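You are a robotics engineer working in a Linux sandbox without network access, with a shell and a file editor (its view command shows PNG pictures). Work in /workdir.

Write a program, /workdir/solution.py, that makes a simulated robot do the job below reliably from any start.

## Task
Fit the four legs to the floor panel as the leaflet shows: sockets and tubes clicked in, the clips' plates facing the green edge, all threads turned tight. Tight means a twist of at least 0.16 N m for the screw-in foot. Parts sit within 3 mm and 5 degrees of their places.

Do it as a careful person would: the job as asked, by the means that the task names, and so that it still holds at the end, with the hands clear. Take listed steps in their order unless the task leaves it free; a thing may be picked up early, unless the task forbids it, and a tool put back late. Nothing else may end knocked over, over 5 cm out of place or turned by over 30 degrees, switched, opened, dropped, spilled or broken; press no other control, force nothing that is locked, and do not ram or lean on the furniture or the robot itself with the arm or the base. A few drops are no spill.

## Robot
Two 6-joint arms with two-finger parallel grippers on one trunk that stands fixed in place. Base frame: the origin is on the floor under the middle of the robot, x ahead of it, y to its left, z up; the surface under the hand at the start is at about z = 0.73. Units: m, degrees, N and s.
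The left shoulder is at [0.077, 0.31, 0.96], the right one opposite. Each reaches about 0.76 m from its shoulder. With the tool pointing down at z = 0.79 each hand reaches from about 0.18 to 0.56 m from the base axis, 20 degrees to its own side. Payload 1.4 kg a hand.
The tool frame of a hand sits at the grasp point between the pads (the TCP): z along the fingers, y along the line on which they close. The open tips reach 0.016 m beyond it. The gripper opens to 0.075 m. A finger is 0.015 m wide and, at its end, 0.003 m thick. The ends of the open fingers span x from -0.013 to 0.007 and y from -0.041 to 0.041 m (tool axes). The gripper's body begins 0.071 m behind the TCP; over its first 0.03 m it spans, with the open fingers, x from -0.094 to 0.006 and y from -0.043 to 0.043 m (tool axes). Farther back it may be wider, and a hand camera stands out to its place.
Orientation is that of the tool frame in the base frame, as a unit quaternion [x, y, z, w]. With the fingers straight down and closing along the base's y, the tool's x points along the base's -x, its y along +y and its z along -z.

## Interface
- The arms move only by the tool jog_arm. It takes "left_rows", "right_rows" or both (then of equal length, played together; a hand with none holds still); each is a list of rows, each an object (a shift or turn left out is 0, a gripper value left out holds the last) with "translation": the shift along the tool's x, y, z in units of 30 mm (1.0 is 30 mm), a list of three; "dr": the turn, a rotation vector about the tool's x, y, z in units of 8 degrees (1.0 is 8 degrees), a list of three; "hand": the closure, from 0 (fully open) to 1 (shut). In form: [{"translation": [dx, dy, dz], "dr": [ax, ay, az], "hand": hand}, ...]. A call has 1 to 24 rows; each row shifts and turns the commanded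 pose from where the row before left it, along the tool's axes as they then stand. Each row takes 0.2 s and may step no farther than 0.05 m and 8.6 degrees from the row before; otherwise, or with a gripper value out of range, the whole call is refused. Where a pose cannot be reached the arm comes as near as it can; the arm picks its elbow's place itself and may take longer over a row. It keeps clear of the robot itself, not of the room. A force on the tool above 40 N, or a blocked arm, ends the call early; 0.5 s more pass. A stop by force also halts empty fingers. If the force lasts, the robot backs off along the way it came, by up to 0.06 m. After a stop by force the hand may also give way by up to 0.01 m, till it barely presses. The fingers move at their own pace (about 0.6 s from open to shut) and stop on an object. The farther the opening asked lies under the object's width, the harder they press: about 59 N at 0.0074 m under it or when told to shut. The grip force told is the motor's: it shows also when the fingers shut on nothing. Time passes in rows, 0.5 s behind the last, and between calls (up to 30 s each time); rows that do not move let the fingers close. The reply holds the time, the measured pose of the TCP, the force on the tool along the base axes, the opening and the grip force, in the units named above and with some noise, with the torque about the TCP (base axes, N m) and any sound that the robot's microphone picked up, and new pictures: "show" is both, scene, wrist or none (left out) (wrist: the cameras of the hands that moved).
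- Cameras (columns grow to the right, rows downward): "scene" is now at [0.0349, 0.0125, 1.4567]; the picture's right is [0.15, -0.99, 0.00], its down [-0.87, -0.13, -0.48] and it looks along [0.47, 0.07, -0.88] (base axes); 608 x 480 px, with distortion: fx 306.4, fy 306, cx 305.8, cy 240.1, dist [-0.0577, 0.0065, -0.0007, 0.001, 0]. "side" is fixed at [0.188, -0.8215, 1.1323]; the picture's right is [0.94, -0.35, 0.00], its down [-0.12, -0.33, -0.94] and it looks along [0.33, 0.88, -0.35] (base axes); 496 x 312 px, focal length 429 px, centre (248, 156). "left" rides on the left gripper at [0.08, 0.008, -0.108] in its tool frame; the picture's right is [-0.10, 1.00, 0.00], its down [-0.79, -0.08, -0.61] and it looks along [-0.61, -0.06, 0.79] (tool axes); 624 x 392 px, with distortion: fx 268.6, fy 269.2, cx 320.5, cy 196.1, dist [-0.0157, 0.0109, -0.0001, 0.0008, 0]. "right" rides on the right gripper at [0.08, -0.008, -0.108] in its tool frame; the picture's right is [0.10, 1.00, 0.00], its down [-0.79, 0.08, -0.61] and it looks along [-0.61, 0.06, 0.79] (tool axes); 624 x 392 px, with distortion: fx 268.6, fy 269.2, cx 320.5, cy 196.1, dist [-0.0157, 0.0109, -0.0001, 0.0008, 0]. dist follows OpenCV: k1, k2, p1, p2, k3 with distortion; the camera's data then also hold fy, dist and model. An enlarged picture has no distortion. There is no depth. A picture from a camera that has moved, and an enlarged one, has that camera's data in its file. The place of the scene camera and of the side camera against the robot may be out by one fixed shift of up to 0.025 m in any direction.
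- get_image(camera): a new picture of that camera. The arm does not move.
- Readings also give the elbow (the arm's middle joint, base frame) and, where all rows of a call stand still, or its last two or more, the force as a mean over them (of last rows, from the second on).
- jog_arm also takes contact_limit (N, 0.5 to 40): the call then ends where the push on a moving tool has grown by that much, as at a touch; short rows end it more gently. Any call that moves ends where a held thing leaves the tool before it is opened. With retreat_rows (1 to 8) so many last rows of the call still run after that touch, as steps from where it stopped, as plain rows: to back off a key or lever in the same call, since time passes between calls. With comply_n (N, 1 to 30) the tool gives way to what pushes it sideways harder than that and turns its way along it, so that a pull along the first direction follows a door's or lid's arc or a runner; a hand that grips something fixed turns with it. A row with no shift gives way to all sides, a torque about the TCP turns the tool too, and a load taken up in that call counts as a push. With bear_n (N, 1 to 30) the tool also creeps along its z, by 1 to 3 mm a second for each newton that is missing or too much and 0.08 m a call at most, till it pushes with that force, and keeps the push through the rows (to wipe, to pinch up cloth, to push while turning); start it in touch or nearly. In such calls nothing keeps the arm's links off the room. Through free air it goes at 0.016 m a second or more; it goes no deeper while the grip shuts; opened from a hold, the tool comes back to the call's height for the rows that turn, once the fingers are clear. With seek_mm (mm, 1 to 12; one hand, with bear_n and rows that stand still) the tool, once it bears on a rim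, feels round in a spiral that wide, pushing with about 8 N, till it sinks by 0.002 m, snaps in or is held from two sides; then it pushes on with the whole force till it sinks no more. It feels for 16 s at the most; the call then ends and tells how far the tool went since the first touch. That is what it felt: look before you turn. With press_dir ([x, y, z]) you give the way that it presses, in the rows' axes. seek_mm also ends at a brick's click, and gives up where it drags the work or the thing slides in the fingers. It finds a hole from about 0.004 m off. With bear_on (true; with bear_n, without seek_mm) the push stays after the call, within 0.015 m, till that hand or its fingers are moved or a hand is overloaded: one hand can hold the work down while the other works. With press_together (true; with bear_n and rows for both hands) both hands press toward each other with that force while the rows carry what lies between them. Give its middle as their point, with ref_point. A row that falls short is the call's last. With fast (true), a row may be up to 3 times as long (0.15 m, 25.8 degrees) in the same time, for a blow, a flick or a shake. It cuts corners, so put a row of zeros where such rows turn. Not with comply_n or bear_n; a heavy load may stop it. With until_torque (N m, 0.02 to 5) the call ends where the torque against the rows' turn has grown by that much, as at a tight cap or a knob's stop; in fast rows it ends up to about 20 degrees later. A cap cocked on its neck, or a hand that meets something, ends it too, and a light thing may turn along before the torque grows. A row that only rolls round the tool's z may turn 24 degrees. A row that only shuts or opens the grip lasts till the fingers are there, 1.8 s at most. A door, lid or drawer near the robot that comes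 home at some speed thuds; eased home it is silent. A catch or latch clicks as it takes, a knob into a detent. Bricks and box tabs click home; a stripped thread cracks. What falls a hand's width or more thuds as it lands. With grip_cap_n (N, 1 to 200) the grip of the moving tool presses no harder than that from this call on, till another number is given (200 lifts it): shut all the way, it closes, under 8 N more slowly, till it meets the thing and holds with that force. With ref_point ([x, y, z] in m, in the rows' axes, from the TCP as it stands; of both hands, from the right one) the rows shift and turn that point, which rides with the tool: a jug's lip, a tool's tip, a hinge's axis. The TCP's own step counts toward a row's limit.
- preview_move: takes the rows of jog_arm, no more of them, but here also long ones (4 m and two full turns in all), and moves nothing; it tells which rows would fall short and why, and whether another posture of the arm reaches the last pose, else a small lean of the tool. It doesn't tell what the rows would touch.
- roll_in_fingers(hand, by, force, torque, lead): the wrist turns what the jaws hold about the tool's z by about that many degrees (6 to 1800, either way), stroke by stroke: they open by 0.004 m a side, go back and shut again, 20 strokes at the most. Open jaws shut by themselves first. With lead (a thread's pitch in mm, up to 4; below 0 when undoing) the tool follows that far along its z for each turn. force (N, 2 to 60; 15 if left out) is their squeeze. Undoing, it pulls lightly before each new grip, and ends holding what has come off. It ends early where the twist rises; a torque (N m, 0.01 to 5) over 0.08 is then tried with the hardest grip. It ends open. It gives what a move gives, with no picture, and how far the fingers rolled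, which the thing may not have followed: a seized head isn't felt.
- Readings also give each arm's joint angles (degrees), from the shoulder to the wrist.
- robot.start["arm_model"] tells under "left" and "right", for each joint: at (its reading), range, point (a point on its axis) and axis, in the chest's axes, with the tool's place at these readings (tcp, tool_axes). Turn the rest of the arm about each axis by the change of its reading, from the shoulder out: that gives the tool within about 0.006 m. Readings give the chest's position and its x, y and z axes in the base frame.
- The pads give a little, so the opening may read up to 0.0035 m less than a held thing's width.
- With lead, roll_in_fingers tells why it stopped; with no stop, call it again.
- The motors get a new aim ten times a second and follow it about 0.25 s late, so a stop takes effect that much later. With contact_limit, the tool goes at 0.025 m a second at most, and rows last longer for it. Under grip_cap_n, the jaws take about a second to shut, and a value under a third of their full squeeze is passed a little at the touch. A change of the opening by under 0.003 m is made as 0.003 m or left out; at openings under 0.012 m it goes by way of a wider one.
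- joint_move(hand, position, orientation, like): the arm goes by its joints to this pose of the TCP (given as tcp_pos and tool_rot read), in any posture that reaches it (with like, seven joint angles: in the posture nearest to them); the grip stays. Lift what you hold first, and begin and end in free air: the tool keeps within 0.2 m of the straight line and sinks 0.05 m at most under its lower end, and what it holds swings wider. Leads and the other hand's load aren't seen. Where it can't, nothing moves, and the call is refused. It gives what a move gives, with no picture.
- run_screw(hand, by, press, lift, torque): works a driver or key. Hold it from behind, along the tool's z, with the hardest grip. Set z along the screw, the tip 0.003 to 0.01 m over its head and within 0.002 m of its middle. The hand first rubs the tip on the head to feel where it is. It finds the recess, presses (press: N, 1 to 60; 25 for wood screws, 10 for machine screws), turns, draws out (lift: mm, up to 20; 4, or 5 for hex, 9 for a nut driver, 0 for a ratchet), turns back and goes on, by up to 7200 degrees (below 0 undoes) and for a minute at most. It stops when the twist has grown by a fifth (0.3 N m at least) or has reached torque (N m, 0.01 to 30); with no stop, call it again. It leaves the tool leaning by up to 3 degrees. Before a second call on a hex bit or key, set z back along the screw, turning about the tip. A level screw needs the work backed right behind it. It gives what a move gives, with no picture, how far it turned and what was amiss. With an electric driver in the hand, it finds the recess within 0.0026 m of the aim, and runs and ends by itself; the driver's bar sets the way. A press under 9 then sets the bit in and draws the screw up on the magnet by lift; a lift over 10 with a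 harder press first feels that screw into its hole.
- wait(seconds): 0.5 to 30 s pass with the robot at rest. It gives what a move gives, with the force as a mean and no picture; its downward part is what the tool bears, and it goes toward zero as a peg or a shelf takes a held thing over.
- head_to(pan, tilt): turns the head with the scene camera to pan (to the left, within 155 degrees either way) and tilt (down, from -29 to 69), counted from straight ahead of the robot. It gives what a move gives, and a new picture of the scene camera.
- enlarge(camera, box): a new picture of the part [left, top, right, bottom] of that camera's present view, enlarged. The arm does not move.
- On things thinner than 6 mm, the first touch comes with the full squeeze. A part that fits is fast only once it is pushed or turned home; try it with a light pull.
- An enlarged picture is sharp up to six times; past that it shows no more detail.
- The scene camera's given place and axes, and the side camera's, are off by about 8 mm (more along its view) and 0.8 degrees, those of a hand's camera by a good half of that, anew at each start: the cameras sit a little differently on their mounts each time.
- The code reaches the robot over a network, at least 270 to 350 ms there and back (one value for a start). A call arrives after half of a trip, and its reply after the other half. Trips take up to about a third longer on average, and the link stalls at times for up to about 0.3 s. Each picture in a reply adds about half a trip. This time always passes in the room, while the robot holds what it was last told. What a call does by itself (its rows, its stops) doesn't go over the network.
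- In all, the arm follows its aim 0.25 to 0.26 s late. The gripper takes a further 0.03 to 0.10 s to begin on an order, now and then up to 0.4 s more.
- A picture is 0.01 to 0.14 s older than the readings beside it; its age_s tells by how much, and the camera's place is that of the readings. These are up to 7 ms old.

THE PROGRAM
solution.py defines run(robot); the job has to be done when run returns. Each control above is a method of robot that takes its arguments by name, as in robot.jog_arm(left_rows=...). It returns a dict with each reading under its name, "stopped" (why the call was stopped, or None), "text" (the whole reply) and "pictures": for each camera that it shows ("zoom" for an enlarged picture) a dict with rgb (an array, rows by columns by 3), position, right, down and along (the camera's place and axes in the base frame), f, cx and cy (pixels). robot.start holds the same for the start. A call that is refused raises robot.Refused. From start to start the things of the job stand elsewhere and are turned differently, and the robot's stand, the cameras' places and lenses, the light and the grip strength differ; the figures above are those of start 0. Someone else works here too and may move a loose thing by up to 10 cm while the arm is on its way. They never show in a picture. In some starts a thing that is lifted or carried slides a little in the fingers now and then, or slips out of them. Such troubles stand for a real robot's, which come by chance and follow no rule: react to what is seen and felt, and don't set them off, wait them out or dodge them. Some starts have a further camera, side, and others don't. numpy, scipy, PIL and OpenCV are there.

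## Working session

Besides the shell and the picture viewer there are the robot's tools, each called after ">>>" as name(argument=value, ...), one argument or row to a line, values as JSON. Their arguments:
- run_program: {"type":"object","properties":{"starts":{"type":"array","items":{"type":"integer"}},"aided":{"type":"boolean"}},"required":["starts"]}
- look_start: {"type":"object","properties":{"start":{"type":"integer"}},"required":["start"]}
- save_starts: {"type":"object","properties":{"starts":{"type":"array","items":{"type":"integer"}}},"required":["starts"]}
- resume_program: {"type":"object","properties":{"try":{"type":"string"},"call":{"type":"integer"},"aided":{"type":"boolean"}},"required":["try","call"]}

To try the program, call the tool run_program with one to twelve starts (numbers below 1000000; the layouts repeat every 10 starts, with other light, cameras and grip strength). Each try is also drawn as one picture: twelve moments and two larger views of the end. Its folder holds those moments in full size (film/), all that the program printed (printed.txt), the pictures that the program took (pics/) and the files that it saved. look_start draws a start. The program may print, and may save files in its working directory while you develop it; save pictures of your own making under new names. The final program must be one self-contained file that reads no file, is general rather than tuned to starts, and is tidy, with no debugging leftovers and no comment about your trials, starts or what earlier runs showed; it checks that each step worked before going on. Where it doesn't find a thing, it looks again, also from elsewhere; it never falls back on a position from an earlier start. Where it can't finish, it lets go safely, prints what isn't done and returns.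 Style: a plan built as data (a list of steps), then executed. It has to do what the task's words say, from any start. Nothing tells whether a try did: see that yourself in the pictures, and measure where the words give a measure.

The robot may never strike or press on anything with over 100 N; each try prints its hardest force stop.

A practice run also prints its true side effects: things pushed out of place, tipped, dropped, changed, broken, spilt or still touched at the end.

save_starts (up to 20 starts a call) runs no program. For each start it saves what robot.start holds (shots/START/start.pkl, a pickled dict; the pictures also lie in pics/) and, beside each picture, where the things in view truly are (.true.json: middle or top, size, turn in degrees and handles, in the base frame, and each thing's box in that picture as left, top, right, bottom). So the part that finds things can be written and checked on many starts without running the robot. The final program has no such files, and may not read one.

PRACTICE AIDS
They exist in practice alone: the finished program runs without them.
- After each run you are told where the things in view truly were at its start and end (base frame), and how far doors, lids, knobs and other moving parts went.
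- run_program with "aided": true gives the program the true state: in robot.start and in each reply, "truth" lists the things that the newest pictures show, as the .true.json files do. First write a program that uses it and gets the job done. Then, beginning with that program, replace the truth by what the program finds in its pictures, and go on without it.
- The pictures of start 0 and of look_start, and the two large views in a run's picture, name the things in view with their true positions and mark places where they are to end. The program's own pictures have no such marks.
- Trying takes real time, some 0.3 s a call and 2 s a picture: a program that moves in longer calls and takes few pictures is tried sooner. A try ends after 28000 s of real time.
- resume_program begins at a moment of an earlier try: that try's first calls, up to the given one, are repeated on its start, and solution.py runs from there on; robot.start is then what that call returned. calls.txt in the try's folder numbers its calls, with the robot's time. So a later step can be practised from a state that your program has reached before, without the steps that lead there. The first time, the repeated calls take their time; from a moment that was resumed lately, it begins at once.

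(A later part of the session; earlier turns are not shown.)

```bash
cd /workdir; ls; wc -l src/*.py solution.py; cmp solution.py data/solution_v5.py && echo same
```

```text
__pycache__
cache.py
cal1.py
cal2.py
cal3.py
cal4.py
cal5.py
ck.py
clipfit.py
close.py
cover.py
cover2.py
cv1.py
cv2_.py
cv3.py
d12.py
d39.py
data
det.py
dev.py
dry.py
dry2.py
ed.py
ev.py
exp
fy.py
hv.py
ik1.py
ik2.py
ins.py
l.sh
lg.sh
mk.sh
mont.py
pics
pinch.py
pl.py
pm.py
pt.py
raw.py
runs
sg.py
sg2.py
shots
solution.py
src
st.py
start0
t.py
t2.py
t3.py
t4.py
t5.py
t6.py
tidy1.py
tr.py
tw.py
unused.py
v
ws.py
   155 src/a_base.py
   230 src/b_shapes.py
   516 src/c_vision.py
   171 src/d_world.py
   328 src/e_arm.py
   375 src/f_move.py
   354 src/g_plan.py
   297 src/h_work.py
   123 src/i_main.py
  2549 solution.py
  5098 total
same
```

```bash
cd /workdir; cat src/h_work.py src/i_main.py
```

```text
# --------------------------------------------------------------------------------------
# Handling the parts
# --------------------------------------------------------------------------------------

SECOND_TRIES = np.array([(0, 0), (0, 0), (1.5, 0), (-1.5, 0), (0, 1.5), (0, -1.5),       # offsets at a hole
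                         (2.2, 2.2), (-2.2, -2.2), (2.2, -2.2), (-2.2, 2.2)]) * MM
FIRMEST_PUSH = 37.0                                 # N
FREE_TURN = THREAD_TURN - 130 * DEG                 # so far a foot is turned in long strokes
MOST_ADRIFT = 45                                    # calls after which an arm is parked to make its aim exact again
TIGHT = 0.55                                        # N m: well over what is asked, well under what turns the panel


def stand_off(cell, arm, part, tool, opening):
    """Brings the open hand before a part and looks at it. Returns whether the part is where it was thought to be."""
    if arm.adrift > MOST_ADRIFT:
        cell.park(arm)
    cell.travel_to(arm, tool @ shift(0, 0, -STAND_OFF), opening=min(opening, OPEN), show=True)
    cell.fix(arm, part.leg)
    before = part.pose
    if cell.sight(arm, part):
        return True
    if part.leg is not None and (part.pose is before or part.kind == "foot"):
        raise Trouble(f"the {part.kind} is not on leg {part.leg + 1} as it should be")
    if part.pose is before:
        cell.bench.parts.remove(part)
        cell.search(cell.wrist_view(arm))
        if cell.bench.missing(part.kind) > 0:
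            raise Trouble(f"a {part.kind} is no longer where it was")
    return False


def reach_in(arm, tool, opening):
    """Brings the open fingers round a part. Where they catch on something, they go back and try again."""
    arm.opening = min(opening, OPEN)
    for _ in range(3):
        arm.glide(tool @ shift(0, 0, -0.03))
        arm.settle(tool @ shift(0, 0, -0.03), within=1.2 * MM)
        arm.glide(tool, 0.008)
        if arm.settle(tool, tries=1) < 4.5 * MM:
            return
    raise Trouble(f"the {arm.side} hand does not get where it should")


def check_width(arm, part, grasp):
    if abs(arm.width - grasp.width) > 3.2 * MM:
        raise Trouble(f"the fingers have not shut on the {part.kind} as they should")


def take(cell, arm, part, grasp):
    """Grips a part, and lifts it if it is loose. Returns False, with nothing touched, if the plan no longer fits."""
    bench, loose = cell.bench, part.leg is None
    options = Options(bench, part.kind, part.pose, [grasp], [arm], part, seated=not loose, step=5)
    hold = inverse(part.pose) @ options.best()[2]

    def entry():
        costs, chosen = weigh_entries(bench, arm, (part.pose @ hold)[None], grasp.width, part, options.lift, 2 * MM)
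        room, offset, _ = ENTRIES[chosen[0]]
        return part.pose @ hold @ offset, grasp.width + 2 * room, np.isfinite(costs[0])

    if not stand_off(cell, arm, part, *entry()[:2]):
        return False
    tool, opening, clear = entry()
    if not clear:
        return False
    reach_in(arm, tool, opening)
    left_over = mismatch(inverse(hold), inverse(arm.tool) @ part.pose, PAD)
    arm.grasp(0)
    check_width(arm, part, grasp)
    arm.held, arm.grip = part, turned_about(inverse(hold), PAD, left_over * [1, 0, 1, 0, 1, 0])
    if loose:
        part.state = "held"
        arm.rise(options.lift, rest=0)
    return True


def let_go(cell, arm):
    """Opens the fingers and draws them back."""
    part = arm.held
    arm.relax()
    room = ENTRIES[weigh_entries(cell.bench, arm, arm.tool[None], arm.width, part, 0.0, 2 * MM)[1][0]][0]
    if part.leg is None:
        part.pose, part.state = arm.tool @ arm.grip, "loose"
    arm.held = None
    arm.grasp(min(arm.width + 2 * room + MM, OPEN))
    arm.draw_back(STAND_OFF, rest=0)


def hover(cell, arm, place, height, leg=None):
    """Carries the held part to a height over its place and looks. Returns how the part is spun about its axis there."""
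    kind = arm.held.kind
    for _ in range(3):
        grasp = Grasp(inverse(arm.grip), arm.width)
        tool = Options(cell.bench, kind, place, [grasp], [arm], seated=leg is not None, step=5).best()[2]
        spin = inverse(place) @ tool @ arm.grip
        cell.travel_to(arm, shift(0, 0, height) @ tool, show=True)
        slid = cell.look_in_hand(arm)
        cell.fix(arm, leg)
        if slid < 0.008:
            break
    return spin


def set_down(cell, arm, place):
    """Sets the held part down on a flat top."""
    part, spin = arm.held, hover(cell, arm, place, 0.025)
    tool = place @ spin @ inverse(arm.grip)
    arm.glide(shift(0, 0, 0.006) @ tool, 0.008)
    arm.settle(shift(0, 0, 0.006) @ tool)
    arm.bear(shift(0, 0, -0.001) @ tool, apply(arm.grip, part.shape.middle), 1.0)
    let_go(cell, arm)
    part.pose = shift(*(part.middle - apply(place, part.shape.middle))[:2]) @ place @ spin
    part.shifted, part.hemmed = True, False


def insert(cell, arm, leg):
    """Puts the held part on its leg, as far as it slides in freely, and keeps hold of it."""
    bench, part = cell.bench, arm.held
    seat = SEATS[part.kind]
    arm.clicked = False
    for offset in SECOND_TRIES:
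        spin = hover(cell, arm, bench.seat(part.kind, leg), seat.depth + HOVER, leg)

        def tool(height):
            return shift(*offset, height) @ bench.seat(part.kind, leg) @ spin @ inverse(arm.grip)

        arm.glide(tool(seat.depth + 0.006), 0.008, rest=0)
        arm.settle(tool(seat.depth - MM), apply(arm.grip, EZ * seat.tip), 0.8 * MM, above=0.006, tries=4)
        cell.look_in_hand(arm)
        cell.fix(arm, leg)
        tip = apply(arm.grip, EZ * seat.tip)
        arm.settle(tool(seat.depth - MM), tip, 0.6 * MM, above=0.006, tries=5)
        arm.lower(tip, seat.height + seat.tip + seat.depth - 0.004)
        first = min(seat.depth, 0.022)
        arm.bear(tool(seat.depth - first), tip, 4.0)
        if apply(arm.tool, tip)[2] - seat.tip - seat.height < seat.depth - 0.65 * first:
            if first < seat.depth:
                arm.bear(tool(0), tip, 2.0)
            if apply(arm.tool, tip)[2] - seat.tip - seat.height < 0.008:
                part.pose, part.state, part.leg = bench.seat(part.kind, leg) @ spin, "placed", leg
                return
        arm.bear(tool(seat.depth + 0.015), tip, 0.0)
    raise Trouble(f"the {part.kind} does not go onto leg {leg + 1}")


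def carry_out(cell, move, leg):
    if take(cell, move.arm, move.part, move.grasp):
        if move.place is None:
            insert(cell, move.arm, leg)
        else:
            set_down(cell, move.arm, move.place)


def bring(cell, kind, leg, dither):
    """Sees to it that a part of this kind is on the leg. Returns it, and the arm that still holds it, if any."""
    for count in range(8):
        part = cell.bench.on_leg(kind, leg)
        if part:
            return part, next((arm for arm in cell.arms.values() if arm.held is part), None)
        cell.sweep(kind)
        carry_out(cell, plan_next(cell, kind, leg, dither + max(0, count - 2)), leg)
    raise Trouble(f"no {kind} has got to leg {leg + 1}")


def take_on_leg(cell, part, dither):
    """Grips a part that is on its leg. Returns the arm that holds it."""
    for _ in range(3):
        arm, grasp = plan_hold(cell, part, dither)
        if take(cell, arm, part, grasp):
            return arm
    raise Trouble(f"no hand has room to grip the {part.kind} on leg {part.leg + 1}")


# --------------------------------------------------------------------------------------
# The steps of the leaflet
# --------------------------------------------------------------------------------------

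def press_home(arm):
    """Pushes the held part down in short pushes, each harder than the last, till it clicks."""
    part = arm.held
    tip = apply(arm.grip, EZ * SEATS[part.kind].tip)
    give = abs(arm.bearing(tip) / STIFFNESS).max()
    steady, firmest = min(12.0, 7 * DEG / give), min(FIRMEST_PUSH, MOST_DEFLECTION / give)
    try:
        arm.push(tip, np.linspace(4, steady, 4))
        for force in np.linspace(steady, firmest, int((firmest - steady) / 3) + 2)[1:]:
            if not arm.clicked:
                with contextlib.suppress(Blocked):
                    arm.push(tip, [force, force, steady, steady])
    except Hemmed as trouble:
        print(f"While pressing a {part.kind} home: {trouble}.")
    finally:
        if arm.clicked:
            part.state = "fitted"
    arm.push(tip, np.linspace(steady * arm.load.any(), 0, 3))


def set_straight(cell, arm):
    """Rights the held part where it leans in its seat, since it would wedge under a push, and lets it down."""
    part, now = arm.held, arm.tool @ arm.grip
    if angle(now[:3, 2], EZ) > 2 * DEG:
        seat = cell.bench.seat(part.kind, part.leg)
        part.pose = pose(swing(now[:3, 2], EZ) @ now[:3, :3], seat[:3, 3])
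        tool = part.pose @ inverse(arm.grip)
        arm.glide(shift(0, 0, now[2, 3] - seat[2, 3]) @ tool, 0.003)
        arm.bear(tool, apply(arm.grip, EZ * SEATS[part.kind].tip), 4.0)


def click_in(cell, kind, leg, dither):
    part, arm = bring(cell, kind, leg, dither)
    if arm:
        if arm.clicked or firmest_push(arm.side, arm.q) > 20:
            press_home(arm)
        let_go(cell, arm)
    if part.state != "fitted":
        arm = take_on_leg(cell, part, dither)
        arm.clicked = False
        set_straight(cell, arm)
        press_home(arm)
        let_go(cell, arm)
    if part.state != "fitted":
        raise Trouble(f"the {kind} on leg {leg + 1} has not clicked")
    part.pose = cell.bench.seat(kind, leg)


def slide_on(cell, kind, leg, dither):
    """Slides a clip down its tube and turns its plate toward the green edge."""
    bench = cell.bench
    clip, arm = bring(cell, kind, leg, dither)
    if arm:
        let_go(cell, arm)
        cell.fix(arm, leg)
        if not cell.sight(arm, clip):
            raise Trouble(f"the clip is not on leg {leg + 1} as it should be")
    for _ in range(5):
        if bench.looks_home(clip, 2.5 * DEG):
            clip.state = "fitted"
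            return
        arm = take_on_leg(cell, clip, dither)
        turn_clip(cell, arm)
        let_go(cell, arm)
    raise Trouble(f"the clip on leg {leg + 1} does not face the green edge")


def turn_clip(cell, arm):
    """Turns the held clip about its tube toward the green edge, as far as the hand can go."""
    clip = arm.held
    clip.pose = arm.tool @ arm.grip
    poses, path, _ = clip_arc(cell.bench, arm, clip, Grasp(inverse(arm.grip), arm.width))
    if len(path):
        arm.follow(path)
        clip.pose = poses[-1]


def screw_in(cell, kind, leg, dither):
    """Turns a foot into its tube, stroke by stroke; long strokes at first, then short steps till the twist is felt."""
    bench = cell.bench
    foot, arm = bring(cell, kind, leg, dither)
    if arm:
        let_go(cell, arm)
    arm, grasp, first, last = plan_strokes(cell, foot, dither)
    opening = grasp.width + 0.014

    def tool(spin, turned):
        sunk = THREAD_PITCH * min(turned, THREAD_TURN) / (2 * np.pi)
        return bench.seat(kind, leg) @ pose(rot(EZ * spin), -EZ * sunk) @ grasp.tool

    def arc(start, end, screwing):
        spins = np.linspace(start, end, int(abs(end - start) / (7.5 * DEG)) + 2)[1:]
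        return arm.model.joints(np.array([tool(spin, foot.turned + screwing * (start - spin)) for spin in spins]))[0]

    spin = (first + last) / 2
    stand_off(cell, arm, foot, tool(spin, foot.turned), opening)
    seen = (SEATS[kind].height - foot.pose[2, 3]) / THREAD_PITCH * 2 * np.pi
    foot.turned = np.clip(foot.turned, seen - 240 * DEG, max(seen, 0) + 240 * DEG)
    reach_in(arm, tool(spin, foot.turned), opening)
    arm.held, twist, stopped_at = foot, 0.0, -np.inf
    while foot.turned < THREAD_TURN + 540 * DEG:
        arm.grasp(0, 25 if foot.turned < FREE_TURN - (first - last) else 40)
        check_width(arm, foot, grasp)
        while spin > last + DEG and twist < TIGHT:
            step = min(spin - last, 3 * DEG if twist > 0.15 else np.clip(FREE_TURN - foot.turned, 10 * DEG, 60 * DEG))
            arm.follow(arc(spin, spin - step, True))
            spin, foot.turned = spin - step, foot.turned + step
            twist = arm.twist()
        if twist >= TIGHT:
            if foot.turned - stopped_at < 20 * DEG:     # it has stopped at the same place with a fresh grip
                foot.pose, foot.state = tool(0, THREAD_TURN) @ inverse(grasp.tool), "fitted"
                let_go(cell, arm)
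                return
            twist, stopped_at = TIGHT / 2, foot.turned
            arm.relax()
        arm.grasp(opening)
        arm.follow(arc(spin, first, False))
        spin = first
    raise Trouble(f"the foot on leg {leg + 1} does not get tight")


# --------------------------------------------------------------------------------------
# The plan and its execution
# --------------------------------------------------------------------------------------

MOST_TRIES = 8                                      # at one step


def set_up(cell, dither):
    cell.find_board()
    cell.survey()
    for arm in reversed(cell.arms.values()):
        cell.calibrate(arm)


def make_room(cell, dither):
    for _ in range(6):
        move = plan_making_room(cell)
        if move is None:
            return
        carry_out(cell, move, None)


def inspect(cell, dither):
    cell.survey()


def clear_hand(cell, arm):
    """After a failure: sets down or lets go of what the hand holds, and draws the hand back."""
    part = arm.held
    if part and part.state == "held" and arm.width > 0.012:
        arm.relax()
        arm.rise(max(0.9 - arm.tool[2, 3], 0))
        cell.look_in_hand(arm)
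        set_down(cell, arm, plan_rest(cell, arm))
    elif abs(arm.goal - park_joints(arm.side)).max() > DEG:
        arm.relax()
        arm.held = None
        if part and part.state == "held":
            cell.bench.parts.remove(part)
        if arm.opening == 0:
            arm.grasp(min(max(arm.width, 0.035) + 0.014, OPEN))
        arm.draw_back(STAND_OFF)


def put_down_anywhere(cell, arm):
    """Lowers what the hand holds till it touches something, and opens."""
    part, arm.held = arm.held, None
    if part in cell.bench.parts and part.state == "held":
        cell.bench.parts.remove(part)
        with contextlib.suppress(Trouble):
            arm.rise(min(0, BOARD_TOP + 0.012 - arm.tool[2, 3]), contact_limit=8)
    arm.grasp(min(arm.width + 0.014, OPEN))
    arm.draw_back(STAND_OFF)


def recover(cell):
    """Empties and parks both hands."""
    for arm in sorted(cell.arms.values(), key=lambda arm: -abs(arm.goal - park_joints(arm.side)).max()):
        for way_out in (clear_hand, clear_hand, put_down_anywhere):
            try:
                way_out(cell, arm)
                cell.park(arm)
                break
            except cell.setbacks as trouble:
                print(f"While clearing the {arm.side} hand: {trouble}.")


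@dataclass
class Step:
    text: str
    action: callable
    part: tuple = ()                                # the kind and the leg, in a step that fits a part
    passed: bool = False
    tries: int = 0

    def done(self, cell):
        return cell.bench is not None and cell.bench.fitted(*self.part) if self.part else self.passed


def make_plan():
    def steps(action, kind, words):
        return [Step(words.format(leg + 1), action, (k, leg)) for k, leg in ORDER if k == kind]

    return [Step("find the kit and learn where the hands are", set_up),
            *steps(click_in, "socket", "click in the socket of leg {}"),
            Step("move parts that the legs would hem in", make_room),
            *steps(click_in, "tube", "click in the tube of leg {}"),
            *steps(slide_on, "clip", "slide a clip onto leg {}, its plate toward the green edge"),
            *steps(screw_in, "foot", "screw in the foot of leg {} till it is tight"),
            Step("park the hands and inspect the work", inspect)]


def execute(cell, plan):
    """Does the first step that is not done, again and again; after a failure the bench is surveyed anew."""
    unsure = False
    while True:
        step = next((step for step in plan if not step.done(cell)), None)
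        if step is None or step.tries >= MOST_TRIES:
            return
        try:
            if unsure and plan[0].passed:
                cell.survey()
            else:
                plan[-1].passed = False
                step.action(cell, *step.part, dither=1.5 * max(0, step.tries - 1))
                step.passed, step.tries = True, step.tries + 1
            unsure = False
        except cell.setbacks as trouble:
            print(f"While trying to {step.text}: {trouble}.")
            step.tries, unsure = step.tries + 1, True
            if cell.bench:
                recover(cell)


def run(robot):
    cell, plan = Cell(robot), make_plan()
    try:
        execute(cell, plan)
    finally:
        if cell.bench:
            recover(cell)
        left = [step.text for step in plan if not step.done(cell)]
        print("Not done: " + "; ".join(left) + "." if left else "All four legs are fitted.")
```

```bash
cd /workdir; cat src/g_plan.py
```

```text
# --------------------------------------------------------------------------------------
# Choosing grasps, and resting places where one grasp cannot do it all
# --------------------------------------------------------------------------------------

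STAND_OFF = 0.048                                   # the hand looks at a part from this far back
HOVER = 0.018                                       # and at a leg with the part this far above it
MOST_DEFLECTION = 20 * DEG                          # of a joint, in a short push
MOVE_COST = 10.0
END_ON_COST = {"socket": 1.0, "tube": 6.0, "foot": 5.0, "clip": 0.0}    # seen along its axis, a part hides its tilt
ENTRIES = [(room * MM, shift(0, aside * MM, -short * MM), cost) for room, aside, short, cost in (
    (7, 0, 0, 0), (4, 0, 0, 1), (4, 0, 4, 1.8), (4, 3, 0, 2), (4, -3, 0, 2), (4, 7, 0, 4), (4, -7, 0, 4))]


@dataclass
class Grasp:
    """The tool's pose in a part's frame. On a round part it may be spun about the part's axis."""
    tool: np.ndarray
    width: float
    cost: float = 0.0
    seats: bool = True                              # whether the part can be put on its leg with it

    @property
    def lean(self):
        """From along the part's axis; above zero the hand's camera sees the part's side."""
        return np.arctan2(-self.tool[2, 0], -self.tool[2, 2])


def grasps_of(kind, *groups):
    """The grasps at each (place in mm, width, cost, seats, leans, azimuths) in which the hand clears the part."""
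    shape, grasps = SHAPES[kind], []
    for place, width, cost, seats, leans, azimuths in groups:
        for lean, azimuth in itertools.product(leans, azimuths):
            tool = pose(tool_axes(azimuth * DEG, lean * DEG), np.array(place) * MM) @ shift(*-PAD)
            spread_out, shut = hand_balls((width + 2 * min(width, 7)) * MM), hand_balls(width * MM)
            way_in = np.array([tool @ shift(0, 0, -back) for back in np.linspace(0, STAND_OFF, 13)])
            if ((shape.distance(apply(way_in, spread_out[:, :3])) - spread_out[:, 3]).min() > 0.8 * MM
                    and (shape.distance(apply(tool, shut[:, :3])) - shut[:, 3]).min() > -0.8 * MM):
                end_on = abs(unit(apply(tool, LENS) - shape.middle)[2]) > np.cos(19 * DEG)
                grasps.append(Grasp(tool, width * MM, cost + end_on * END_ON_COST[kind], seats))
    return grasps


ALL_LEANS = [*range(-170, -60, 10), *range(-60, 60, 5), *range(60, 181, 10)]
RING_AZIMUTHS = [base + turn for base in (0, 180) for turn in (0, -20, 20, -38, 38)]
GRASPS = {
    "socket": grasps_of("socket", ((0, 0, 20), 41, 0, True, ALL_LEANS, [0]), ((0, 0, 2), 56, 3, False, ALL_LEANS, [0])),
    "tube": grasps_of("tube", *(((0, 0, z), 32, cost, z > 40, ALL_LEANS, [0])
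                                for z, cost in ((20, 0.3), (34, 0.2), (48, 0.2), (62, 0.1), (77, 0), (85, 0.5)))),
    "foot": grasps_of("foot", *(((0, 0, z), 46.5, cost, True, ALL_LEANS, [0])
                                for z, cost in ((9, 0), (2, 0.3), (14, 0.3))),
                      ((0, 0, -16), 19.4, 0.5, False, ALL_LEANS, [0])),
    "clip": grasps_of("clip", ((0, 0, 15), 41.6, 0, True, (-10, 0, 10), RING_AZIMUTHS),
                      ((0, 0, 17), 41.6, 0.2, True, (-35, -22, 22, 32, 40, 46), RING_AZIMUTHS),
                      ((0, 0, 9), 41.6, 1, False, range(-130, 131, 20), (0, 180)),
                      *(((-7.5, y, 17), 53, 2, False, (-110, -90, -70, -35, -20, 0, 20, 32, 40, 46, 70, 90, 110),
                         (90, -90)) for y in (-12, 12))),
}
PLATE_PINCHES = grasps_of("clip", *(((-32.2, end * y, 12), 4.5, 0, True, leans, [end * azimuth]) for end in (-1, 1)
                                    for y, azimuth, leans in ((21.5, 90, range(-50, -9, 5)), (20, -90, (55, 60, 65)))))
RING_HOLDS = grasps_of("clip", ((0, 0, 14), 41.6, 6, True, (-48, -40, -32, 60), RING_AZIMUTHS))   # under a foot's head


def spins_of(kind, step):
    return pose(rot(np.arange(0, 360, step)[:, None] * DEG * EZ)) if SHAPES[kind].round else np.eye(4)[None]


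def torque_per_newton(side, q):
    """The joint torques that press straight down at the TCP."""
    return -jacobian(side, q)[..., 2, :]


def firmest_push(side, q):
    return MOST_DEFLECTION / abs(torque_per_newton(side, q) / STIFFNESS).max(-1)


def weigh_entries(bench, arm, tools, width, part, lift, slack=0.0):
    """For each tool pose, the cost of getting the fingers there and away again, and the entry that does it best.

    An entry is the room left for each finger (little at a clip's plate) and an offset of the hand. A loose part may be
    taken less deeply or off its middle, and a lying tube rolls aside. With slack, the hand may come that much closer.
    """
    loose = part is not None and part.state == "loose"
    slack += 3.5 * MM if loose and part.hemmed else 0.0
    count = 7 if loose and part.kind == "tube" and abs(part.pose[2, 2]) < 0.3 else 5 if loose else 2
    costs, chosen = np.full(len(tools), np.inf), np.zeros(len(tools), int)
    unsettled = np.arange(len(tools))
    for number, (room, offset, cost) in enumerate(ENTRIES[:count]):
        unsettled = unsettled[costs[unsettled] > cost + 0.3]
        if len(unsettled) and room < max(width, 5 * MM):
            at = tools[unsettled] @ offset
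            way = [at @ shift(0, 0, -back) for back in (0, 0.018, STAND_OFF)]
            way += [shift(0, 0, up) @ at for up in (lift / 2, lift)]
            q, joint_room = arm.model.joints(np.array(way))
            centres, radii = arm.balls(q, width + 2 * room, loaded=False)
            gap = bench.gap(centres, radii + np.clip(0.3 * radii - 0.5 * MM, 0, 5 * MM), [part], 0.008).min(0)
            joint_room = joint_room.min(0)
            reached = joint_room > (0 if slack else 2 * DEG)
            cramped = np.maximum(1.25 - gap / (4 * MM), 0) ** 2 + np.maximum(1.25 - joint_room / (8 * DEG), 0) ** 2
            total = np.where(reached & (gap > 0.7 * MM - slack), cost + 3 * cramped, np.inf)
            chosen[unsettled[total < costs[unsettled]]] = number
            costs[unsettled] = np.minimum(costs[unsettled], total)
            unsettled = unsettled[reached & (gap > -0.012)]
    return costs, chosen


class Options:
    """What it costs each arm to take or leave a part at one pose, with each grasp and spin.

    The costs start out hopeful; check() adds what it takes to keep clear of the things round about.
    """

    def __init__(self, bench, kind, place, grasps, arms, part=None, seated=False, step=15):
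        self.bench, self.place, self.grasps, self.arms, self.part = bench, place, grasps, arms, part
        self.lift = 0.0 if seated and part else SEATS[kind].depth + HOVER if seated else 0.04
        tools = (place @ spins_of(kind, step))[None] @ np.array([grasp.tool for grasp in grasps])[:, None]
        lean = angle(tools[..., :3, 2], -EZ)
        extremes = np.array([[89, 0, -122], [-76, 0, -84], [-3, 10, 0], [-3, -10, 0]]) * MM
        lowest = (apply(tools, extremes)[..., 2] - [0.02, 0.02, 0, 0]).min(-1)
        usable = (lean < 80 * DEG) & (lowest > TABLE_TOP + 0.003)
        own = np.array([grasp.cost for grasp in grasps])[:, None] + (3 if seated else 1.2) * (lean / (45 * DEG)) ** 2
        if seated:
            usable &= np.array([grasp.seats for grasp in grasps])[:, None]
            own += np.array([1.5 * (-58 * DEG < grasp.lean < -18 * DEG) for grasp in grasps])[:, None]
        self.tools, self.costs = tools, np.full((len(arms),) + lean.shape, np.inf)
        for costs, arm in zip(self.costs, arms):
            q, room = arm.model.joints(tools[usable])
            cost = np.where(room > 3.5 * DEG, own[usable] + 3 * np.maximum(1 - room / (16 * DEG), 0) ** 2, np.inf)
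            cost += 0.5 * (q[:, 5] / 1.5) ** 2 + 0.5 * q[:, 4] ** 2
            if seated and kind in SNAP_IN:
                reached = np.isfinite(cost)
                cost[reached] += np.clip((40 - firmest_push(arm.side, q[reached])) / 3, 0, 20 if part else 5)
            costs[usable] = cost
        self.cost = self.costs.min(-1)
        self.checked = ~np.isfinite(self.cost)

    def add(self, cost):
        self.costs += cost
        self.cost += cost

    def check(self, a, g):
        if not self.checked[a, g]:
            costs = self.costs[a, g]
            spins = np.flatnonzero(np.isfinite(costs))
            costs[spins] += weigh_entries(self.bench, self.arms[a], self.tools[g, spins], self.grasps[g].width,
                                          self.part, self.lift)[0]
            self.cost[a, g], self.checked[a, g] = costs.min(), True

    def best(self, bias=0.0):
        """The arm, grasp and tool pose that cost least, with a bias for each."""
        while True:
            total = self.costs + bias
            a, g, spin = np.unravel_index(total.argmin(), total.shape)
            if not np.isfinite(total[a, g, spin]):
                raise Trouble("the hand has no room for that grasp")
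            if self.checked[a, g]:
                return self.arms[a], self.grasps[g], self.tools[g, spin]
            self.check(a, g)


def resting_places(bench, kind, lying):
    """Poses at which a part can be set down, spread over the flat and free woodwork; the roomiest first."""
    shape, balls, found = SHAPES[kind], PART_BALLS[kind], []
    if kind == "clip":
        ways = spun(EY * -90, 6) if lying else spun(EX * 0, 8)
    else:
        ways = tilted(({"socket": 109, "tube": 90, "foot": 93}[kind], 8)) if lying else tilted((0, 1))
    grid = corners(np.arange(-0.15, 0.171, 0.02), np.arange(-0.43, 0.431, 0.02), [0])
    disc = np.concatenate([circle(1, 0), circle(0.55, 0, 9)])
    for R in ways:
        poses = pose(R, grid - R @ shape.middle * [1, 1, 0] - EZ * (shape.points @ R[2]).min())
        centres = apply(poses, balls[:, :3])
        under, round_about = (ground(centres[:, :, None] + radii[:, None, None] * disc, bench.panel, holes=holes)
                              for radii, holes in ((balls[:, 3] + MM, True), (balls[:, 3] + 0.022, False)))
        level = ground(centres, bench.panel, holes=True).min(1)
        flat = (under == level[:, None, None]).all((1, 2)) & (round_about.max((1, 2)) <= level)
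        flat &= (level != PANEL_TOP) | (apply(inverse(bench.panel), centres)[..., 0].min(1) > -0.075)    # off its marks
        poses[:, 2, 3] += level
        free = bench.gap(apply(poses, balls[:, :3]), balls[:, 3], (), 0.08, woodwork=False)
        merit = np.where(flat & (free > 0.015), free + 2 * (level - BOARD_TOP), -np.inf)
        for _ in range(12 if len(ways) > 1 else 30):
            best = merit.argmax()
            if np.isfinite(merit[best]):
                found.append((merit[best], poses[best]))
                merit[norm(grid - grid[best], axis=1) < (0.09 if len(ways) > 1 else 0.05)] = -np.inf
    return [place for _, place in sorted(found, key=lambda pair: -pair[0])]


@dataclass
class Move:
    part: Part
    arm: Arm
    grasp: Grasp
    place: np.ndarray                               # where it is set down on the way; None: it goes to its leg
    cost: float


def cheapest_chain(sources, stations, goal, bias, direct):
    """The first move of the cheapest way, by up to three moves, from a source over stations to the goal."""
    stops, count = sources + stations + [goal], len(sources)
    table = np.array([stop.cost.ravel() for stop in stops], np.float32) + np.float32(bias / 2)
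    hops = np.array([(table + row).min(1) for row in table]) + MOVE_COST
    hops[:, :count] = np.inf
    np.fill_diagonal(hops, np.inf)
    hops[:count, -1] += 0 if direct else np.inf
    while True:
        to_go, onward = np.append(np.full(len(stops) - 1, np.inf), 0), []
        for _ in range(3):
            onward.append((hops + to_go).argmin(1))
            to_go = np.append((hops + to_go).min(1)[:-1], 0)
        trail = [int(to_go[:count].argmin())]
        if not np.isfinite(to_go[trail[0]]):
            return None
        while trail[-1] < len(stops) - 1:
            trail.append(onward.pop()[trail[-1]])
        ways = [np.unravel_index((table[i] + table[j]).argmin(), goal.cost.shape) for i, j in zip(trail, trail[1:])]
        doubtful = [(i, way) for way, *ends in zip(ways, trail, trail[1:]) for i in ends if not stops[i].checked[way]]
        if not doubtful:
            first, second, (a, g) = stops[trail[0]], stops[trail[1]], ways[0]
            place = None if second is goal else second.place
            return Move(first.part, goal.arms[a], goal.grasps[g], place, to_go[trail[0]])
        for i, way in doubtful:
            stops[i].check(*way)
        for i in {i for i, _ in doubtful}:
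            table[i] = stops[i].cost.ravel() + bias / 2
            least = (table + table[i]).min(1) + MOVE_COST
            hops[i], hops[:, i] = (np.where(np.isfinite(line), least, np.inf) for line in (hops[i], hops[:, i]))


def plan_move(cell, parts, leg, dither=0.0, now=None, then=None):
    """The next move that brings one of these parts, all of one kind, toward the leg; None where there is no way.

    With a bench as it will be then, the part is only set down where it can wait. Dither varies the choice.
    """
    kind, arms, now = parts[0].kind, list(cell.arms.values()), now or cell.bench
    bench, grasps = copy.copy(then or now), GRASPS[kind]
    bench.berth = 0.0
    bias = cell.random.uniform(0, dither, len(arms) * len(grasps))
    sources = [Options(now, kind, part.pose, grasps, arms, part, step=10) for part in parts]
    for source in sources:
        source.add(cell.random.uniform(0, dither))
    goal = Options(bench, kind, bench.seat(kind, leg), grasps, arms, seated=True)
    stations, move = [], cheapest_chain(sources, [], goal, bias, not then)
    for lying, good_enough in ((False, 2.3 * MOVE_COST), (True, 3.8 * MOVE_COST)):
        if move is None or move.cost > good_enough + dither:
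            for place in resting_places(bench, kind, lying):
                stations.append(Options(bench, kind, place, grasps, arms, step=20))
                stations[-1].add(4.0 if then and bench.on_panel(place[:3, 3]) else 0.0)
            move = cheapest_chain(sources, stations, goal, bias, not then)
    return move


def plan_making_room(cell):
    """A move that takes a part from where the legs, once they stand, would keep the hands from it."""
    bench = cell.bench
    for part in bench.parts:
        if part.state == "loose" and not part.shifted and norm(part.middle[:2] - LEG_PLACES, axis=1).min() < 0.2:
            if plan_move(cell, [part], LAST_LEG, now=bench.ahead(part.kind, berth=0.015)) is None:
                move = plan_move(cell, [part], LAST_LEG, then=bench.ahead(part.kind))
                if move:
                    return move
    return None


def plan_next(cell, kind, leg, dither):
    """The next move toward having a part of this kind on the leg, if need be one that clears a neighbour away."""
    bench, parts = cell.bench, cell.bench.loose(kind)
    if not parts:
        raise Trouble(f"no loose {kind} is to be seen")
    in_the_way = [part for part in parts if bench.on_panel(part.middle)]
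    move = (in_the_way and plan_move(cell, in_the_way, leg, dither)) or plan_move(cell, parts, leg, dither)
    places = np.array([part.middle for part in parts] + [bench.seat(kind, leg)[:3, 3]])
    apart = {other: norm(other.middle - places, axis=1).min() for other in bench.parts
             if other.state == "loose" and other.kind != kind}
    for other in sorted(apart, key=lambda other: (other.shifted, apart[other])):
        if move is None and apart[other] < 0.16:
            move = plan_move(cell, [other], LAST_LEG, dither, then=bench.ahead(other.kind))
    if move is None:
        for part in parts:
            part.hemmed = True
        move = plan_move(cell, parts, leg, dither)
    if move is None:
        raise Trouble(f"no {kind} can be brought to leg {leg + 1}")
    return move


def plan_rest(cell, arm):
    """The roomiest place at which the held part can be set down as it lies in the fingers."""
    kind, grasp = arm.held.kind, Grasp(inverse(arm.grip), arm.width)
    for lying in (False, True):
        for place in resting_places(cell.bench.ahead(kind), kind, lying):
            with contextlib.suppress(Trouble):
                Options(cell.bench, kind, place, [grasp], [arm]).best()
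                return place
    raise Trouble(f"there is no place to set the {kind} down")


def clip_arc(bench, arm, clip, grasp):
    """The way that a clip in this grasp can be turned about its tube toward the green edge.

    Returns the clip's poses on the way, the joint angles for them and the share of the turn that is left.
    """
    askew = bench.askew(clip)
    turns = np.linspace(askew, 0, int(abs(askew) / (4 * DEG)) + 2)[1:]
    poses = bench.seat("clip", clip.leg) @ pose(rot(turns[:, None] * EZ))
    way_out = np.array([shift(0, 0, -back) for back in (0, 0.012, 0.03, STAND_OFF)])
    q, room = arm.model.joints(poses @ grasp.tool @ way_out[:, None])
    gap = bench.gap(*arm.balls(q, grasp.width + 0.008, loaded=False), [clip]).min(0)
    can_leave = room[1 if grasp.width < 0.02 else -1] > 0       # from the plate, the fingers are clear sooner
    count = int(np.append((room[0] > 2 * DEG) & can_leave & (gap > 2 * MM), False).argmin())
    return poses[:count], q[0, :count], 1 - count / len(turns)


def plan_hold(cell, part, dither):
    """The arm and grasp that suit best for bringing home a part that is on its leg."""
    bench, arms = cell.bench, list(cell.arms.values())
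    grasps = PLATE_PINCHES + RING_HOLDS if part.kind == "clip" else GRASPS[part.kind]
    now, home = (Options(bench, part.kind, place, grasps, arms, part, seated=True)
                 for place in (part.pose, bench.seat(part.kind, part.leg)))
    bias = cell.random.uniform(0, dither, now.cost.shape)
    if part.kind == "clip":
        for a, g in np.argwhere(np.isfinite(now.cost)):
            left = clip_arc(bench, arms[a], part, grasps[g])[2]
            bias[a, g] += np.inf if left == 1 else 6 * (left > 0) + 16 * left
    else:
        bias += 8 * np.isinf(home.cost)
    return now.best(bias[..., None])[:2]


def plan_strokes(cell, foot, dither):
    """The arm and grasp that best turn a foot on its leg, and the spins at which a stroke begins and ends."""
    step, seat = 5 * DEG, cell.bench.seat("foot", foot.leg)
    best = (-np.inf,)
    for arm, grasp in itertools.product(cell.arms.values(), GRASPS["foot"]):
        if grasp.cost == 0 and -11 * DEG < grasp.lean < 71 * DEG:
            tools = seat @ spins_of("foot", 5) @ grasp.tool
            q, room = arm.model.joints(np.array([tools, shift(0, 0, -0.01) @ tools, tools @ shift(0, 0, -0.03),
                                                 tools @ shift(0, 0, -STAND_OFF)]))
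            good = (room[:2].min(0) > 7 * DEG) & (room[2] > 2 * DEG) & (q[0, :, 2] > 30 * DEG)
            bias = cell.random.uniform(0, dither / 2) - 5 * (grasp.lean > 51 * DEG)     # the head slips in such a grip
            if good.any():
                centres, radii = arm.balls(q[1, good], grasp.width + 0.018, loaded=False)
                good[good] = cell.bench.gap(centres, radii, [foot], 0.012) > 4 * MM
            for first in np.flatnonzero(good):
                length = int(np.append(np.roll(good, -first)[:25], False).argmin()) - 1
                spanned = np.roll(q[0], -first, 0)[:length + 1]
                merit = length * step - 2 * abs(grasp.lean) - 0.2 * abs(spanned[:, 5]).max() + bias
                midway = (first + length // 2) % len(tools)
                if length * step > 20 * DEG and room[3, midway] > 2 * DEG and merit > best[0]:
                    best = (merit, arm, grasp, (first + length) * step, first * step)
    if len(best) == 1:
        raise Trouble(f"no hand has room to turn the foot of leg {foot.leg + 1}")
    return best[1:]
```

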